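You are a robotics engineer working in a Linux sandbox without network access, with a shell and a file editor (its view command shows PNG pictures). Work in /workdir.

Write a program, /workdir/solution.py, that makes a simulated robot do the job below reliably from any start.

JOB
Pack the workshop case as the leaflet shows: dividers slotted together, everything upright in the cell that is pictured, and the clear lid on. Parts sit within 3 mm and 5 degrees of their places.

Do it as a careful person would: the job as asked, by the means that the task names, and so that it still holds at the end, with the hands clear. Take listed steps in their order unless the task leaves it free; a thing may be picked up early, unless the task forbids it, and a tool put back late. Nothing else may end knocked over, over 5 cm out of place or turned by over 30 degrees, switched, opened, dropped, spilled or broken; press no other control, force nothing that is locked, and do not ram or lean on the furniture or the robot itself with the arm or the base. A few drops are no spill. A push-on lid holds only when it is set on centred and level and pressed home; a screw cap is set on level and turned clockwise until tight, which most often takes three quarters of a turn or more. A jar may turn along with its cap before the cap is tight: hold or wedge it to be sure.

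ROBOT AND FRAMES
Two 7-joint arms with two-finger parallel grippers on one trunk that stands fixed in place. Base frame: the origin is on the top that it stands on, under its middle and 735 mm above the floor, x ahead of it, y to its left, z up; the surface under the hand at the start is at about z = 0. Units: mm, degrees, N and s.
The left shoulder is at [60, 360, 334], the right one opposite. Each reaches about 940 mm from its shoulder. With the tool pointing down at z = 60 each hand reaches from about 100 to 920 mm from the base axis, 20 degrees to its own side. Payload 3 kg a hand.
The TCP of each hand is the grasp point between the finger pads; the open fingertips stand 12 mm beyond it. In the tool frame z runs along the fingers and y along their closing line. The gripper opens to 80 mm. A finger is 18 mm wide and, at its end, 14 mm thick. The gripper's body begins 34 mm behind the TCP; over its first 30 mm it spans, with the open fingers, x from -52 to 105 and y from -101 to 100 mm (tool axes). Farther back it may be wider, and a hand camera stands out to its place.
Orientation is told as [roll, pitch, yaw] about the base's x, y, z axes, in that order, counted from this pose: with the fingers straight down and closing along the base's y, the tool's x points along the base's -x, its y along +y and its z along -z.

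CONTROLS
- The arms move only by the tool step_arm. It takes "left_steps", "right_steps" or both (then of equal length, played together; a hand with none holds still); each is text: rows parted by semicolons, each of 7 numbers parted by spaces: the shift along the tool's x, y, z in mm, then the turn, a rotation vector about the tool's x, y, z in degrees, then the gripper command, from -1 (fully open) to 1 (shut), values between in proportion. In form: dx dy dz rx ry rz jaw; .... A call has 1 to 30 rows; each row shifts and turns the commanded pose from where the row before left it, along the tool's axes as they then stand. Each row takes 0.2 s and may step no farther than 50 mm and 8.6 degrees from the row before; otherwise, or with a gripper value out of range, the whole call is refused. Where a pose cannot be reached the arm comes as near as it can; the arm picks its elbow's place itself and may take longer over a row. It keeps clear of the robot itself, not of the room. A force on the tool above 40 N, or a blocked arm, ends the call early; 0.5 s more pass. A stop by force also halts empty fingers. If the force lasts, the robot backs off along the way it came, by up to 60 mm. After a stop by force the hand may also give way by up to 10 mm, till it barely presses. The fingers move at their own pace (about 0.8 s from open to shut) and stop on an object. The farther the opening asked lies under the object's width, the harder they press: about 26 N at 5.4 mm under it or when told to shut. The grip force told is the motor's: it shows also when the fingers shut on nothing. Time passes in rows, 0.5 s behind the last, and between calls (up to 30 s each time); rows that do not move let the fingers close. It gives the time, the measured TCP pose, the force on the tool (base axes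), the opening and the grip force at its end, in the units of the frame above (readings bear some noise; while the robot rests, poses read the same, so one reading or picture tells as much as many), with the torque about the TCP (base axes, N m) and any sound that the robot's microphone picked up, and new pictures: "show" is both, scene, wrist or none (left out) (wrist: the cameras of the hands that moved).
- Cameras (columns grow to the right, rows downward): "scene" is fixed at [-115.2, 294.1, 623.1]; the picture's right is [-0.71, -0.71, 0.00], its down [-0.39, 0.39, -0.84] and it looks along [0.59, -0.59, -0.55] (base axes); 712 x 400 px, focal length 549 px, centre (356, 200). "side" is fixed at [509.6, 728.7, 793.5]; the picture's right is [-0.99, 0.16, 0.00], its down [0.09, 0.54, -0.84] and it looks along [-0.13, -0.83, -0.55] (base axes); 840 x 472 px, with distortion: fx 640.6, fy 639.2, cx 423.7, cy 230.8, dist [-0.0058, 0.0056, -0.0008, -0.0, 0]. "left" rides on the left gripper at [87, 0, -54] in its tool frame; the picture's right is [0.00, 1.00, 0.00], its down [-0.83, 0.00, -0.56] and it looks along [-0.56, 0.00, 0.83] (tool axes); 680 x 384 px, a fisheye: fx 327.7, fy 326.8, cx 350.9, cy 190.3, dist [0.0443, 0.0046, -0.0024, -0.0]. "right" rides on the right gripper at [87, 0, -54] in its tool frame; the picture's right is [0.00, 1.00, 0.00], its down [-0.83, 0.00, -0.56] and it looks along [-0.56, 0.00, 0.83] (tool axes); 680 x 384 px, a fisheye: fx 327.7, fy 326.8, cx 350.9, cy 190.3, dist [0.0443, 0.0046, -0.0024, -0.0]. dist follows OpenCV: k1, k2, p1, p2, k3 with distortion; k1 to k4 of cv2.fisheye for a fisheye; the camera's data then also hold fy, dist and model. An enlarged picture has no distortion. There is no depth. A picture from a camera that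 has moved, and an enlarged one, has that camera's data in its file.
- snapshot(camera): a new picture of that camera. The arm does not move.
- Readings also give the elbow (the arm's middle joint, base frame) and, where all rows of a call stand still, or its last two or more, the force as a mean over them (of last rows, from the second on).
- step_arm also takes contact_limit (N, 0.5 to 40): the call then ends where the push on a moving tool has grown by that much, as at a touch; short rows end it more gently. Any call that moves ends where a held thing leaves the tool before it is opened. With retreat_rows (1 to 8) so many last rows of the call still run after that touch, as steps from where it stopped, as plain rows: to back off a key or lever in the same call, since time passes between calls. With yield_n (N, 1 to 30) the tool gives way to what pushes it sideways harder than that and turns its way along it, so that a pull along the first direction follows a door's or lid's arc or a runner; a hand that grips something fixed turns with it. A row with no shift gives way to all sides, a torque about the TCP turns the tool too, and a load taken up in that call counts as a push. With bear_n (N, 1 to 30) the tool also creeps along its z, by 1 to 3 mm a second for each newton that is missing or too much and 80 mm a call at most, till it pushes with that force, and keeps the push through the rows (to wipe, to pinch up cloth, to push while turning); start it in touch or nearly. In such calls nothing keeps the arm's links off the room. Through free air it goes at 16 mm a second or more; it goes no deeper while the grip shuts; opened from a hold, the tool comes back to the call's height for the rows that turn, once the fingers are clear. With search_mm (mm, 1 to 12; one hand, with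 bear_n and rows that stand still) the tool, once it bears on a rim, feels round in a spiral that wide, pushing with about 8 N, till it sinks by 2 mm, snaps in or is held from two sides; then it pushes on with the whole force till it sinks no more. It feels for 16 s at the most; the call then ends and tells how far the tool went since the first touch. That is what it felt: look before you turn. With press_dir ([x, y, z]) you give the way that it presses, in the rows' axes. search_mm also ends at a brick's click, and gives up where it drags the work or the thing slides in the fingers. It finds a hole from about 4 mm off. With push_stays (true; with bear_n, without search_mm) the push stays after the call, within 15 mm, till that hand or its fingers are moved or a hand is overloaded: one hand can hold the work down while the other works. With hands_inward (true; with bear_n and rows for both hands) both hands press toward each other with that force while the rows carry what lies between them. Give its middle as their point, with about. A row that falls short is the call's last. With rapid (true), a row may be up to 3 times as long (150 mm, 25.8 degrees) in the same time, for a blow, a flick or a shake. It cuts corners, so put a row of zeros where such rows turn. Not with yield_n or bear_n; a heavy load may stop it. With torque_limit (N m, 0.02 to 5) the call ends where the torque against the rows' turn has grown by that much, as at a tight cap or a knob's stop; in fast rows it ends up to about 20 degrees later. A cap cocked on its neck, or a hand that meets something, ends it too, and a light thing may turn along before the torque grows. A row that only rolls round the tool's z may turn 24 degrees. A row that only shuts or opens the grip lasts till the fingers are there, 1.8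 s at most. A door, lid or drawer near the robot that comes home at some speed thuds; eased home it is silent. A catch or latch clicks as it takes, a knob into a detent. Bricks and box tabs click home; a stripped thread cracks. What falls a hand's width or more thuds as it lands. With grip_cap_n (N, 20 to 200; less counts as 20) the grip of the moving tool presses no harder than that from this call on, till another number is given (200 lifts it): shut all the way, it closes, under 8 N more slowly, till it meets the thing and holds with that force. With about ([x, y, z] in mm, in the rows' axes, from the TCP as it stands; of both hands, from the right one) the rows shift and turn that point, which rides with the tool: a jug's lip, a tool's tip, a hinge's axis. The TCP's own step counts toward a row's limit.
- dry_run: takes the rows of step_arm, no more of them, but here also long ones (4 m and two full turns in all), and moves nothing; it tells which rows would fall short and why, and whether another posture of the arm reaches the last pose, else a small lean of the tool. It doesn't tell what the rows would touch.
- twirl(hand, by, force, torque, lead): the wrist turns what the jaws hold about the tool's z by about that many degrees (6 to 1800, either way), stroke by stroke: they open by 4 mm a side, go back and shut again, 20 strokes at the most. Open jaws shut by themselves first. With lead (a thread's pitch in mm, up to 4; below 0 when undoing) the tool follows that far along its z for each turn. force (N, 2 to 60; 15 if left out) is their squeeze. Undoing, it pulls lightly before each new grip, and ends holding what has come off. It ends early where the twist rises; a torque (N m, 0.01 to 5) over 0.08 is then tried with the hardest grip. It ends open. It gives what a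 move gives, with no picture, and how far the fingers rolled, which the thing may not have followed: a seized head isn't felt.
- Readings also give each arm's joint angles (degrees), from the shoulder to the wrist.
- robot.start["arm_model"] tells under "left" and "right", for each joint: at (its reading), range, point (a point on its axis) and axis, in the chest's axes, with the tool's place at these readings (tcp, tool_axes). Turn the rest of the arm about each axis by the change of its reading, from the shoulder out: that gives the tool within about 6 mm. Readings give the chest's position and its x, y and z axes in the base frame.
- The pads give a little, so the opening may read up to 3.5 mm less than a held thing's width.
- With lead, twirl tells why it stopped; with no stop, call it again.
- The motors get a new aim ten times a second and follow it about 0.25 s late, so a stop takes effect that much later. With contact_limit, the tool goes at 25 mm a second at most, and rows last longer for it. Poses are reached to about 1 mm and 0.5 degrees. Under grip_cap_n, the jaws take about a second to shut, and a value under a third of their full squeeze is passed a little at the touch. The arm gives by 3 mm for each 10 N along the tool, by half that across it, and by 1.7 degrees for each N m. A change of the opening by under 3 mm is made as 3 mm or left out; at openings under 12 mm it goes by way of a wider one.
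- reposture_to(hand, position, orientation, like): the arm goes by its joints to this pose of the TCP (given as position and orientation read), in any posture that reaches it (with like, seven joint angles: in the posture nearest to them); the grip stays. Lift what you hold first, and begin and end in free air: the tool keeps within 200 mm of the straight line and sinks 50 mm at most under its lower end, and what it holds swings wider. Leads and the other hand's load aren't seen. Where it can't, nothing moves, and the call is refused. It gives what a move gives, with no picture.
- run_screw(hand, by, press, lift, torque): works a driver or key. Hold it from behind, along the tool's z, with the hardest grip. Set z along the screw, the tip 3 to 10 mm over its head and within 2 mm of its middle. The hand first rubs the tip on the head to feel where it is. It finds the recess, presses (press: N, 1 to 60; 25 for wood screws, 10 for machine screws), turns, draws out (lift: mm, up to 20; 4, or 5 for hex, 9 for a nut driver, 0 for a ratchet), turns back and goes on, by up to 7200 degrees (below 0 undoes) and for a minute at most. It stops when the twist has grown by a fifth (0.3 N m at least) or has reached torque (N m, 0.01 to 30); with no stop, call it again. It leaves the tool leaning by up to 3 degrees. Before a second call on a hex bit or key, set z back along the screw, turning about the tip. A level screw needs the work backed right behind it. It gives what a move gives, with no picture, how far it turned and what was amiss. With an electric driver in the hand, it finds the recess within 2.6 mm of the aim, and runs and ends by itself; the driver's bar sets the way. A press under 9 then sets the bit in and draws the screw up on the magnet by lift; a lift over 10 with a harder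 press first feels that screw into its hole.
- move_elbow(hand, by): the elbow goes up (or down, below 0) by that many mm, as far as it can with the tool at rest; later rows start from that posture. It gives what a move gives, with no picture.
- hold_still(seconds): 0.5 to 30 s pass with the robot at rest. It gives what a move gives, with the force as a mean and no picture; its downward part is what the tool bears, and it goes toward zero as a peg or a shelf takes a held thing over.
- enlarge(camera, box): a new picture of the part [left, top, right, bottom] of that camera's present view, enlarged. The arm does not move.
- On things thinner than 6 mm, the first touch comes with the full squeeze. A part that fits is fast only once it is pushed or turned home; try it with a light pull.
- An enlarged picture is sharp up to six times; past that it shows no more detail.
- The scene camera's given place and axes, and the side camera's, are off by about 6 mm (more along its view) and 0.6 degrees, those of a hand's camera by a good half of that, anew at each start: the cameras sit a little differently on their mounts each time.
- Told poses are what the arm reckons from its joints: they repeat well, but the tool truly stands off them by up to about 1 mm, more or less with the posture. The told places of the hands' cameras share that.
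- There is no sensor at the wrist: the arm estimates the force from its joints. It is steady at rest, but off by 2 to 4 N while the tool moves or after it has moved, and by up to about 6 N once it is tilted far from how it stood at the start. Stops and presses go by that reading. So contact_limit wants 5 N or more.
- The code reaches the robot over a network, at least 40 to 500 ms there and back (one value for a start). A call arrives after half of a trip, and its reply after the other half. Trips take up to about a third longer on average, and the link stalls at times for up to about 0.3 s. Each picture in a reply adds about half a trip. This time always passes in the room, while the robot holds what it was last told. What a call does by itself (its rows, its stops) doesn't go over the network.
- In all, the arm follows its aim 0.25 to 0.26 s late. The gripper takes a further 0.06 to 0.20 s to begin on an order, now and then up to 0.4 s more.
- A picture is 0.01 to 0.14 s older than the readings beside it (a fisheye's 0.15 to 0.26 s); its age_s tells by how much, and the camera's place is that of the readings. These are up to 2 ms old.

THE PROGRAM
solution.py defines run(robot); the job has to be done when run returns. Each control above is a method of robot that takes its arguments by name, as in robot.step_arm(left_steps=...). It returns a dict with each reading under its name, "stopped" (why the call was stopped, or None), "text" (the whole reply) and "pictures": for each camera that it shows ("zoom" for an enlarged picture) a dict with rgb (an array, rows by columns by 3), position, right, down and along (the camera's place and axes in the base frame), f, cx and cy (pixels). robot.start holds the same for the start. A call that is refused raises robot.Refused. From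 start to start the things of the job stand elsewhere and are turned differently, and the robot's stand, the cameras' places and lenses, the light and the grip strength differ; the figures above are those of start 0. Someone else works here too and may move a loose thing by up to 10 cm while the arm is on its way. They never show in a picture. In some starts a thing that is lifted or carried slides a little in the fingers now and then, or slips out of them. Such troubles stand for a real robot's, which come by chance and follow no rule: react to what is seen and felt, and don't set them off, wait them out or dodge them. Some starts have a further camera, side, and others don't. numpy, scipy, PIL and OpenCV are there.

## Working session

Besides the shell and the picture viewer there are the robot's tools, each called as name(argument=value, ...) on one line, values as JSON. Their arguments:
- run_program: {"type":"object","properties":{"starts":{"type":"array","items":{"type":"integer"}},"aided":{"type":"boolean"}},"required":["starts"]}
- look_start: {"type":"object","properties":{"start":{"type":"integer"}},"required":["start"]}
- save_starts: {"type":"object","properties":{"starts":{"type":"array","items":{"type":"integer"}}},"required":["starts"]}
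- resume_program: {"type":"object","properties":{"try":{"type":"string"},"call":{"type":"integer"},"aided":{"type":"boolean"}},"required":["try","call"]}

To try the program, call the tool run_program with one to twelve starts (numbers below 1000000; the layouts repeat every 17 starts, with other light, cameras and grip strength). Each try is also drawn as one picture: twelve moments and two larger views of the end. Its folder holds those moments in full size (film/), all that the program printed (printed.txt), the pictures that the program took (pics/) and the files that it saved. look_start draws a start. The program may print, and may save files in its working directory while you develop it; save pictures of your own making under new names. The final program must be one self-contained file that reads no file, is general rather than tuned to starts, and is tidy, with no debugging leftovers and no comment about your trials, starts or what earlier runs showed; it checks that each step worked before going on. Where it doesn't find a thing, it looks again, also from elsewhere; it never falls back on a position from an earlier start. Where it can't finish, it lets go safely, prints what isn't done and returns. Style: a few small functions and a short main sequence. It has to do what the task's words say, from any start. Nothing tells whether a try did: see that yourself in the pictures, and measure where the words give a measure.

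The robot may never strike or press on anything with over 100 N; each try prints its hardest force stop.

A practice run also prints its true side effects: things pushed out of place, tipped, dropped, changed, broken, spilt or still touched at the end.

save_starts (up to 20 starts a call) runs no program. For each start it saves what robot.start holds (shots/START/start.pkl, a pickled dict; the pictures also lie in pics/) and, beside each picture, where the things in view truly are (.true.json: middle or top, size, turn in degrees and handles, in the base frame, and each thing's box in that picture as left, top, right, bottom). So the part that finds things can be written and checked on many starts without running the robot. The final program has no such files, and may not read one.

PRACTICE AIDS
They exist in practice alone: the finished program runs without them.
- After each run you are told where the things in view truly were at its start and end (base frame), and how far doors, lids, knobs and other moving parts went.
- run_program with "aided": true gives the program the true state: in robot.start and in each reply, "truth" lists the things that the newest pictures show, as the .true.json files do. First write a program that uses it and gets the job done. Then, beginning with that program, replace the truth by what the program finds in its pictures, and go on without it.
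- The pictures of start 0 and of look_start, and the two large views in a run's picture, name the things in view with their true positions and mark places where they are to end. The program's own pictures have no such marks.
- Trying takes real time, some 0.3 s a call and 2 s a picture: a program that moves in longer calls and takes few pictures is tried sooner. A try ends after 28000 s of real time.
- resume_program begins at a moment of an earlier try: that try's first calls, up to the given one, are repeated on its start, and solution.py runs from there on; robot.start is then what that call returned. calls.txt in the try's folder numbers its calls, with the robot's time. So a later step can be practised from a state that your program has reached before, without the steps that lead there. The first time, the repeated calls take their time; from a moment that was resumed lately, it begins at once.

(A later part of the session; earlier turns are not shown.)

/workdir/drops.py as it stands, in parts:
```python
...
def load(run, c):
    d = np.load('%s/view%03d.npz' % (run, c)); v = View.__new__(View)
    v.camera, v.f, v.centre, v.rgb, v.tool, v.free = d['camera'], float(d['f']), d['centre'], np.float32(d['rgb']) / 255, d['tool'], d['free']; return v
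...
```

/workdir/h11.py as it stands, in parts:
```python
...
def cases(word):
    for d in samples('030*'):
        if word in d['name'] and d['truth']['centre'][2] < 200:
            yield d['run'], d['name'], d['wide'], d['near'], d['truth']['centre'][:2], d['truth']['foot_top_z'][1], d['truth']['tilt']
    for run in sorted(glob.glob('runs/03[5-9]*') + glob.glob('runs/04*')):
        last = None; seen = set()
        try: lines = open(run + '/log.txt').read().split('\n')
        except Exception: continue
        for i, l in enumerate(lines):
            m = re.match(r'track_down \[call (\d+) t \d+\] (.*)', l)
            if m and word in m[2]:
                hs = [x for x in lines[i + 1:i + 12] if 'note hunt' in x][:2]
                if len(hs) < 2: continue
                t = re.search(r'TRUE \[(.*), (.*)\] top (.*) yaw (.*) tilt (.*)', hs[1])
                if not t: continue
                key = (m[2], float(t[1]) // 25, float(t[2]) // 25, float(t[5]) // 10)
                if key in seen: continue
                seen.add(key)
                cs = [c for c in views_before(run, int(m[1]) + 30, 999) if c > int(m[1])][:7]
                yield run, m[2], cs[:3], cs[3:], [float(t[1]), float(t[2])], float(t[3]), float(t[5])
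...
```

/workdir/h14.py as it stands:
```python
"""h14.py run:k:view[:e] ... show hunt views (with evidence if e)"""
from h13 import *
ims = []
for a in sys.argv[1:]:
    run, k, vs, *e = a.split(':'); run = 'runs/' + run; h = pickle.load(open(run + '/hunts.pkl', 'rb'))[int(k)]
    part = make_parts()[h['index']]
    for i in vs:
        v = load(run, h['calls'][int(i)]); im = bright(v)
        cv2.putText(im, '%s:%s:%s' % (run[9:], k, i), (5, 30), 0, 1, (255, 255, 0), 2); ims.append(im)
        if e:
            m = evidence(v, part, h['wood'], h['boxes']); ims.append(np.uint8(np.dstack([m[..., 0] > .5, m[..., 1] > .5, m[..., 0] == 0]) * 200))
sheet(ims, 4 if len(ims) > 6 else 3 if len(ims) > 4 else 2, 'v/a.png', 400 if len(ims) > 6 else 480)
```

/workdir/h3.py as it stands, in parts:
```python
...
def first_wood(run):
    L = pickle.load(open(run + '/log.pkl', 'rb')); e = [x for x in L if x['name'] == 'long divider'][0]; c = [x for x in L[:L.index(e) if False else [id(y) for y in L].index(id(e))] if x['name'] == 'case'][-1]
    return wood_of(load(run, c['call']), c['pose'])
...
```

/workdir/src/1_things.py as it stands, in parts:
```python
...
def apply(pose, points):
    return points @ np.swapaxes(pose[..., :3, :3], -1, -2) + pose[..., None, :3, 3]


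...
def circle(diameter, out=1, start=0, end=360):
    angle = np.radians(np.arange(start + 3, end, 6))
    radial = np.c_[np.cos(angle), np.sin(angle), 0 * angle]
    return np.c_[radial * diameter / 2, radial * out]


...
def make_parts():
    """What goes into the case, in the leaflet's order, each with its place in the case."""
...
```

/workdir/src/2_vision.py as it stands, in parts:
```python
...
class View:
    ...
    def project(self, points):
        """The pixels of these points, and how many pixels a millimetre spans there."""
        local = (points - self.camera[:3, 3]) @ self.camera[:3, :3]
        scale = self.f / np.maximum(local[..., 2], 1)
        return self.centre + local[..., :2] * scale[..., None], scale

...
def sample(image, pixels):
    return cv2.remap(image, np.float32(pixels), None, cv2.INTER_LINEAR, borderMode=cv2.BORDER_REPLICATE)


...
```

```bash
cd /workdir; cat v/b_tub.txt v/b_timer.txt v/b_roll.txt v/b_cube.txt | sed -E 's/ +/ /g; s/\[ /[/g; s/\.0\b//g' | cut -c1-160
```

```text
030_start10 magnet tub true [273, -391] top 94 tilt 58 | d [0 1] z 87 slant 57 sc 0.50 | d [1 1] z 87 slant 56 sc 0.59
030_start3 magnet tub true [216, -109] top 53 tilt 0 | d [-1 2] z 51 slant 3 sc 0.61 | d [-1 1] z 53 slant 0 sc 0.94
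035_start10 pin tub true [407, -616] top 53 tilt 0 | d [-3 -3] z 50 slant 8 sc 0.63 | d [0 1] z 53 slant 3 sc 0.96
035_start2 pin tub true [377, -601] top 53 tilt 0 | d [0 -1] z 52 slant 4 sc 0.64 | d [1 0] z 53 slant 4 sc 0.96
035_start5 pin tub true [383, -603] top 53 tilt 0 | d [-1 -1] z 50 slant 3 sc 0.64 | d [0 1] z 53 slant 3 sc 0.97
038_start12 pin tub true [381, -518] top 77 tilt 69 | d [0 0] z 70 slant 68 sc 0.53 | d [0 1] z 68 slant 67 sc 0.51
038_start12 pin tub true [373, -519] top 68 tilt 89 | d [-1 0] z 60 slant 90 sc 0.20 | d [0 0] z 59 slant 86 sc 0.23
038_start14 pin tub true [353, -463] top 105 tilt 0 | d [-1 0] z 105 slant 3 sc 0.93 | d [-1 1] z 105 slant 1 sc 0.90
038_start14 pin tub true [257, -536] top 53 tilt 0 | d [-2 0] z 51 slant 4 sc 0.64 | d [0 1] z 55 slant 6 sc 0.95
038_start3 pin tub true [470, -535] top 53 tilt 180 | d [-203 288] z 68 slant 107 sc 0.15 | d [-205 289] z 66 slant 104 sc 0.08
038_start8 pin tub true [317, -377] top 105 tilt 0 | d [-4 0] z 109 slant 9 sc 0.98 | d [0 1] z 105 slant 2 sc 0.92
038_start8 pin tub true [258, -534] top 53 tilt 0 | d [1 0] z 55 slant 5 sc 0.74 | d [0 1] z 53 slant 1 sc 0.96
030_start10 timer true [268, -454] top 86 tilt 90 | d [-5 0] z 77 slant 87 sc 1.19 | d [0 0] z 81 slant 95 sc 1.16
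030_start3 timer true [272, -410] top 97 tilt 46 | d [0 0] z 93 slant 46 sc 1.25 | d [0 0] z 95 slant 47 sc 0.87
035_start10 timer true [279, -341] top 78 tilt 42 | d [0 1] z 77 slant 40 sc 1.01 | d [0 1] z 76 slant 42 sc 1.01
035_start10 timer true [263, -320] top 78 tilt 43 | d [0 2] z 77 slant 45 sc 0.83 | d [0 1] z 77 slant 44 sc 1.01
035_start10 timer true [275, -310] top 78 tilt 43 | d [1 1] z 77 slant 45 sc 0.92 | d [1 0] z 77 slant 43 sc 1.00
035_start10 timer true [288, -297] top 78 tilt 44 | d [1 1] z 77 slant 45 sc 0.87 | d [1 -1] z 77 slant 41 sc 0.93
035_start10 timer true [302, -305] top 78 tilt 42 | d [-1 2] z 77 slant 44 sc 0.97 | d [1 0] z 77 slant 40 sc 0.95
035_start10 timer true [297, -299] top 76 tilt 57 | d [0 1] z 74 slant 56 sc 0.81 | d [1 0] z 75 slant 56 sc 0.91
035_start10 timer true [298, -300] top 76 tilt 61 | d [0 2] z 83 slant 67 sc 0.79 | d [1 0] z 75 slant 60 sc 0.90
035_start10 timer true [279, -309] top 64 tilt 90 | d [-6 5] z 69 slant 83 sc 0.45 | d [176 -254] z 93 slant 0 sc 0.01
035_start2 timer true [310, -548] top 48 tilt 0 | d [-1 0] z 51 slant 4 sc 0.71 | d [0 -6] z 58 slant 14 sc 0.46
035_start5 timer true [310, -564] top 48 tilt 180 | d [-2 1] z 53 slant 176 sc 0.85 | d [0 2] z 50 slant 178 sc 1.18
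035_start5 timer true [296, -584] top 48 tilt 180 | d [-1 0] z 52 slant 176 sc 0.81 | d [0 1] z 49 slant 178 sc 1.19
035_start5 timer true [249, -599] top 48 tilt 180 | d [-1 0] z 62 slant 87 sc 0.75 | d [0 1] z 48 slant 180 sc 1.14
035_start5 timer true [253, -618] top 48 tilt 180 | d [5 -3] z 84 slant 81 sc 0.77 | d [-65 90] z 149 slant 38 sc 0.03
035_start5 timer true [245, -612] top 48 tilt 180 | d [-1 -2] z 69 slant 77 sc 0.74 | d [-3 0] z 54 slant 175 sc 1.12
035_start5 timer true [251, -632] top 48 tilt 180 | d [0 -13] z 76 slant 86 sc 0.89 | d [0 -12] z 79 slant 99 sc 1.32
035_start5 timer true [289, -633] top 48 tilt 180 | d [1 -12] z 76 slant 91 sc 1.01 | d [-1 -11] z 81 slant 101 sc 1.40
038_start14 timer true [281, -458] top 86 tilt 90 | d [-4 0] z 76 slant 92 sc 1.31 | d [-1 0] z 84 slant 92 sc 1.18
038_start14 timer true [277, -212] top 58 tilt 90 | d [-2 -441] z 106 slant 72 sc 0.28 | d [0 0] z 60 slant 92 sc 0.64
038_start14 timer true [282, -205] top 48 tilt 180 | d [185 -449] z 97 slant 66 sc 0.29 | d [168 -452] z 91 slant 123 sc 0.62
038_start14 timer true [252, -211] top 58 tilt 90 | d [8 -446] z 111 slant 72 sc 0.47 | d [7 -445] z 93 slant 123 sc 0.36
038_start8 timer true [311, -522] top 58 tilt 90 | d [-5 0] z 64 slant 100 sc 0.63 | d [1 2] z 60 slant 95 sc 0.85
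038_start8 timer true [314, -547] top 48 tilt 0 | d [0 1] z 50 slant 1 sc 0.82 | d [0 3] z 50 slant 3 sc 0.91
030_start10 red roll true [314, -442] top 82 tilt 0 | d [-2 1] z 84 slant 6 sc 0.77 | d [0 1] z 82 slant 1 sc 0.87
030_start10 green roll true [263, -573] top 30 tilt 180 | d [68 176] z 72 slant 30 sc 0.58 | d [0 1] z 31 slant 1 sc 0.90
030_start3 green roll true [291, -567] top 30 tilt 180 | d [37 166] z 67 slant 9 sc 0.62 | d [0 0] z 31 slant 1 sc 0.91
035_start2 red roll true [395, -538] top 30 tilt 0 | d [0 0] z 30 slant 0 sc 0.89 | d [0 0] z 31 slant 1 sc 0.92
035_start2 red roll true [240, -416] top 74 tilt 129 | d [1 0] z 64 slant 44 sc 0.85 | d [0 0] z 65 slant 48 sc 0.67
038_start8 red roll true [302, -429] top 90 tilt 37 | d [33 140] z 65 slant 38 sc 0.56 | d [37 140] z 58 slant 11 sc 0.45
030_start13 pink cube true [384, -378] top 89 tilt 40 | d [-2 -1] z 87 slant 39 sc 1.90 | d [0 -1] z 88 slant 41 sc 1.29
030_start13 yellow cube true [324, -343] top 103 tilt 52 | d [-2 1] z 93 slant 49 sc 1.92 | d [0 1] z 97 slant 50 sc 1.82
030_start13 green cube true [262, -561] top 58 tilt 90 | d [-1 0] z 59 slant 5 sc 1.21 | d [0 1] z 61 slant 88 sc 1.54
030_start16 pink cube true [329, -286] top 83 tilt 39 | d [-1 0] z 81 slant 38 sc 1.75 | d [0 0] z 83 slant 42 sc 1.53
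035_start10 pink cube true [336, -290] top 60 tilt 0 | d [0 4] z 65 slant 17 sc 1.11 | d [0 -1] z 65 slant 10 sc 1.14
035_start10 yellow cube true [379, -582] top 86 tilt 73 | d [-2 1] z 81 slant 71 sc 1.24 | d [0 0] z 85 slant 72 sc 1.78
035_start10 yellow cube true [377, -211] top 58 tilt 90 | d [0 1] z 62 slant 90 sc 1.20 | d [0 2] z 60 slant 88 sc 1.64
035_start10 yellow cube true [277, -211] top 54 tilt 0 | d [1 1] z 61 slant 1 sc 1.32 | d [0 0] z 58 slant 5 sc 1.70
035_start10 green cube true [244, -550] top 54 tilt 0 | d [0 2] z 59 slant 5 sc 1.25 | d [1 1] z 58 slant 4 sc 1.65
035_start10 blue cube true [500, -626] top 54 tilt 0 | d [0 0] z 56 slant 2 sc 0.92 | d [0 0] z 56 slant 3 sc 1.49
035_start10 blue cube true [470, -591] top 54 tilt 0 | d [0 0] z 58 slant 4 sc 1.20 | d [-1 0] z 57 slant 4 sc 1.67
035_start2 pink cube true [366, -382] top 91 tilt 40 | d [-1 0] z 90 slant 42 sc 1.95 | d [0 0] z 90 slant 40 sc 1.84
035_start2 pink cube true [377, -198] top 54 tilt 0 | d [1 1] z 56 slant 2 sc 1.08 | d [0 0] z 57 slant 3 sc 1.54
035_start2 yellow cube true [312, -403] top 88 tilt 0 | d [-1 -1] z 91 slant 13 sc 1.80 | d [0 0] z 90 slant 1 sc 1.82
035_start2 yellow cube true [460, -534] top 54 tilt 0 | d [1 -1] z 59 slant 5 sc 1.42 | d [1 0] z 60 slant 5 sc 1.58
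035_start2 green cube true [315, -397] top 60 tilt 0 | d [-3 -2] z 62 slant 6 sc 1.26 | d [-1 -1] z 66 slant 11 sc 1.28
035_start2 green cube true [241, -531] top 54 tilt 0 | d [0 -1] z 58 slant 3 sc 1.25 | d [0 -1] z 57 slant 3 sc 1.66
035_start2 blue cube true [395, -537] top 76 tilt 0 | d [1 0] z 77 slant 4 sc 1.47 | d [0 0] z 79 slant 4 sc 1.68
035_start2 blue cube true [460, -536] top 54 tilt 0 | d [1 0] z 57 slant 4 sc 1.74 | d [0 0] z 57 slant 3 sc 1.61
035_start5 pink cube true [482, -550] top 54 tilt 0 | d [0 2] z 57 slant 4 sc 1.22 | d [0 3] z 59 slant 4 sc 1.43
035_start5 yellow cube true [388, -558] top 80 tilt 90 | d [0 -3] z 76 slant 15 sc 1.04 | d [0 1] z 83 slant 89 sc 1.58
035_start5 yellow cube true [331, -620] top 54 tilt 180 | d [-1 0] z 55 slant 1 sc 1.11 | d [0 0] z 56 slant 2 sc 1.65
035_start5 green cube true [307, -420] top 88 tilt 0 | d [-1 0] z 87 slant 1 sc 1.71 | d [1 2] z 92 slant 6 sc 1.71
035_start5 green cube true [250, -540] top 54 tilt 0 | d [0 1] z 57 slant 3 sc 1.24 | d [0 2] z 57 slant 3 sc 1.65
035_start5 blue cube true [334, -475] top 88 tilt 0 | d [0 0] z 89 slant 5 sc 1.58 | d [0 1] z 90 slant 1 sc 1.81
035_start5 blue cube true [247, -539] top 54 tilt 0 | d [0 2] z 60 slant 5 sc 1.29 | d [-1 2] z 57 slant 3 sc 1.66
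```

```bash
cd /workdir; cat h3.py | head -20; cat > v/col.py <<'E'
import sys; sys.path.insert(0, '.')
from drops import *
from h3 import first_wood
P = make_parts()
def hsv(c): return cv2.cvtColor(np.float32(c)[None, None], cv2.COLOR_RGB2HSV)[0, 0]
rows = []
for run in sorted(glob.glob('runs/03[5-9]*')):
    try: L = pickle.load(open(run + '/log.pkl', 'rb'))
    except Exception: continue
    wood = first_wood(run); k = [x['name'] for x in L].index('long divider'); cols = {}
    for x, p in zip(L[k:k + 14], P):
        if p.thin or p.name == 'lid': continue
        v = load(run, x['call']); r = 22.5 if p.name == 'timer' else 19
        c = np.median(sample(v.rgb, v.project(apply(x['pose'], circle(2 * r)[:, :3]))[0][None])[0], 0); cols[p.name] = c
    rows.append((run, wood, cols))
W = np.median([w / w[1] for _, w, _ in rows], 0); print('wood', W.round(3).tolist())
np.set_printoptions(precision=2)
for run, wood, cols in rows:
    print(run[5:].ljust(13), (wood / wood[1])[[0, 2]], ' '.join('%s %3.0f/%.2f>%3.0f/%.2f' % (n[:3], *hsv(cols[n])[:2], *hsv(cols[n] / wood * W)[:2]) for n in ('pink cube', 'red roll', 'pin tub', 'magnet tub', 'blue cube')), cols['timer'] / wood)
E
python3 v/col.py
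```

```text
from drops import *
def skin(size, drum=False):
    """Points all over a box or drum whose top is at the origin, each with its outward direction times its area."""
    faces = []
    for axis, side in product(range(3), (-1, 1)):
        counts = np.clip(np.array(size) // 5, 1, 16)
        ticks = [(np.arange(n) + .5) / n - .5 for n in counts]
        ticks[axis] = side / 2
        spots = np.stack(np.meshgrid(*ticks), -1).reshape(-1, 3)
        normals = np.tile(np.eye(3)[axis] * side * np.prod(size) / size[axis] / len(spots), (len(spots), 1))
        if drum and axis < 2:
            angle = np.pi / 2 * (axis + (1 - side) + spots[:, 1 - axis])
            spots[:, :2] = np.c_[np.cos(angle), np.sin(angle)] / 2
            normals[:, :2] = spots[:, :2] * norm(normals[0]) * np.pi / 2
        faces.append(np.c_[(spots - (0, 0, .5)) * size, normals][norm(spots[:, :2], axis=1) < (.51 if drum else 1)])
    return np.vstack(faces)
def skin_of(part):
    n = part.name
    if 'cube' in n: s = skin(part.size); return np.c_[s, np.ones(len(s))]
    if 'tub' in n: s = skin((50, 50, 9), True); s = s[s[:, 5] >= 0]; return np.c_[s, np.ones(len(s))]
wood [1.1230000257492065, 1.0, 0.7699999809265137]
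035_start10   [1.13 0.77] pin 323/0.41>322/0.40 red 358/0.68>358/0.68 pin  27/0.74> 27/0.74 mag 270/0.42>269/0.42 blu 223/0.79>223/0.79 [0.23 0.34 0.52]
035_start2    [1.1  0.79] pin 315/0.38>321/0.40 red 356/0.65>358/0.66 pin  28/0.70> 27/0.71 mag 265/0.49>269/0.48 blu 223/0.78>223/0.77 [0.31 0.43 0.66]
035_start5    [1.12 0.77] pin 323/0.40>323/0.40 red 358/0.67>358/0.67 pin  27/0.73> 27/0.73 mag 260/0.51>260/0.51 blu 223/0.79>223/0.79 [0.32 0.44 0.68]
036_start11   [1.13 0.77] pin 319/0.38>319/0.37 red 358/0.65>358/0.65 pin  28/0.71> 28/0.71 mag 264/0.47>263/0.47 blu 223/0.77>223/0.77 [0.28 0.39 0.6 ]
036_start13   [1.12 0.75] pin 316/0.37>312/0.38 red 358/0.66>357/0.66 pin  29/0.72> 29/0.72 mag 275/0.37>273/0.39 blu 222/0.81>223/0.82 [0.19 0.3  0.49]
036_start15   [1.16 0.76] pin 327/0.43>322/0.41 red 358/0.71>358/0.70 pin  26/0.75> 27/0.74 mag 262/0.55>259/0.56 blu 223/0.81>223/0.82 [0.25 0.35 0.55]
036_start5    [1.12 0.77] pin 323/0.40>324/0.41 red 358/0.67>358/0.67 pin  26/0.73> 26/0.73 mag 260/0.51>261/0.51 blu 223/0.79>223/0.79 [0.32 0.44 0.68]
037_start11   [1.13 0.77] pin 319/0.38>318/0.37 red 358/0.65>358/0.65 pin  28/0.71> 28/0.71 mag 264/0.47>263/0.47 blu 223/0.77>223/0.77 [0.28 0.39 0.6 ]
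037_start13   [1.12 0.76] pin 316/0.37>313/0.37 red 358/0.66>357/0.66 pin  29/0.72> 29/0.72 mag 275/0.37>273/0.39 blu 222/0.81>223/0.81 [0.19 0.31 0.5 ]
037_start15   [1.15 0.76] pin 327/0.43>323/0.42 red 358/0.70>358/0.70 pin  26/0.76> 27/0.74 mag 262/0.55>259/0.56 blu 223/0.81>223/0.82 [0.25 0.35 0.56]
037_start5    [1.12 0.77] pin 323/0.40>324/0.40 red 358/0.67>358/0.67 pin  26/0.73> 26/0.73 mag 261/0.52>261/0.52 blu 223/0.79>223/0.79 [0.33 0.45 0.68]
038_start12   [1.15 0.75] pin 320/0.38>315/0.37 red 358/0.66>357/0.65 pin  28/0.73> 28/0.72 mag 267/0.43>263/0.44 blu 223/0.76>223/0.77 [0.28 0.4  0.63]
038_start14   [1.11 0.77] pin 317/0.37>318/0.37 red 357/0.65>357/0.65 pin  29/0.70> 29/0.71 mag 265/0.44>266/0.44 blu 222/0.81>222/0.80 [0.26 0.4  0.62]
038_start3    [1.13 0.77] pin 313/0.38>313/0.37 red 356/0.67>357/0.67 pin  28/0.72> 28/0.72 mag 267/0.42>266/0.42 blu 223/0.80>223/0.80 [0.21 0.32 0.52]
038_start8    [1.14 0.74] pin 327/0.40>321/0.39 red 359/0.68>358/0.67 pin  27/0.75> 27/0.74 mag 268/0.48>264/0.50 blu 222/0.77>223/0.78 [0.27 0.38 0.58]
039_start200  [1.14 0.76] pin 321/0.39>317/0.38 red 358/0.67>358/0.66 pin  28/0.74> 29/0.73 mag 275/0.40>272/0.41 blu 222/0.79>223/0.79 [0.25 0.37 0.58]
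039_start201  [1.07 0.8 ] pin 309/0.36>320/0.40 red 356/0.66>358/0.68 pin  28/0.70> 27/0.73 mag 260/0.47>267/0.45 blu 223/0.81>223/0.80 [0.22 0.33 0.52]
039_start202  [1.11 0.75] pin 324/0.38>322/0.39 red 358/0.67>358/0.67 pin  28/0.74> 27/0.74 mag 258/0.54>259/0.55 blu 222/0.79>223/0.79 [0.32 0.46 0.72]
039_start203  [1.09 0.77] pin 323/0.39>325/0.41 red 358/0.66>358/0.67 pin  28/0.72> 27/0.73 mag 262/0.50>264/0.50 blu 222/0.79>223/0.79 [0.28 0.4  0.61]
039_start204  [1.12 0.83] pin 311/0.40>321/0.40 red 355/0.67>357/0.67 pin  26/0.70> 27/0.72 mag 260/0.51>263/0.47 blu 224/0.82>223/0.80 [0.27 0.37 0.57]
039_start206  [1.09 0.77] pin 318/0.38>322/0.40 red 358/0.67>358/0.68 pin  28/0.73> 27/0.74 mag 262/0.52>264/0.52 blu 223/0.80>223/0.80 [0.29 0.41 0.64]
039_start207  [1.13 0.79] pin 320/0.40>322/0.40 red 357/0.68>358/0.68 pin  27/0.73> 27/0.74 mag 263/0.51>263/0.50 blu 223/0.79>223/0.79 [0.29 0.42 0.66]
039_start208  [1.18 0.73] pin 330/0.43>320/0.40 red 359/0.70>358/0.68 pin  26/0.77> 27/0.75 mag 270/0.50>264/0.52 blu 223/0.78>223/0.80 [0.29 0.4  0.61]
039_start209  [1.08 0.77] pin 317/0.37>322/0.39 red 358/0.65>358/0.66 pin  28/0.72> 26/0.73 mag 271/0.41>276/0.41 blu 223/0.76>223/0.75 [0.33 0.46 0.69]
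039_start210  [1.17 0.75] pin 329/0.43>322/0.40 red 359/0.68>358/0.67 pin  26/0.75> 27/0.73 mag 262/0.53>258/0.54 blu 223/0.77>223/0.79 [0.3  0.41 0.63]
039_start211  [1.1  0.77] pin 325/0.40>327/0.41 red 358/0.67>359/0.68 pin  28/0.74> 27/0.74 mag 260/0.52>262/0.52 blu 222/0.79>222/0.79 [0.26 0.35 0.53]
```

```bash
cd /workdir; python3 h14.py 038_start8:9:01:e 038_start3:0:0 038_start12:3:012 038_start14:7:01 038_start14:6:2:e
```

```text
(no output)
```

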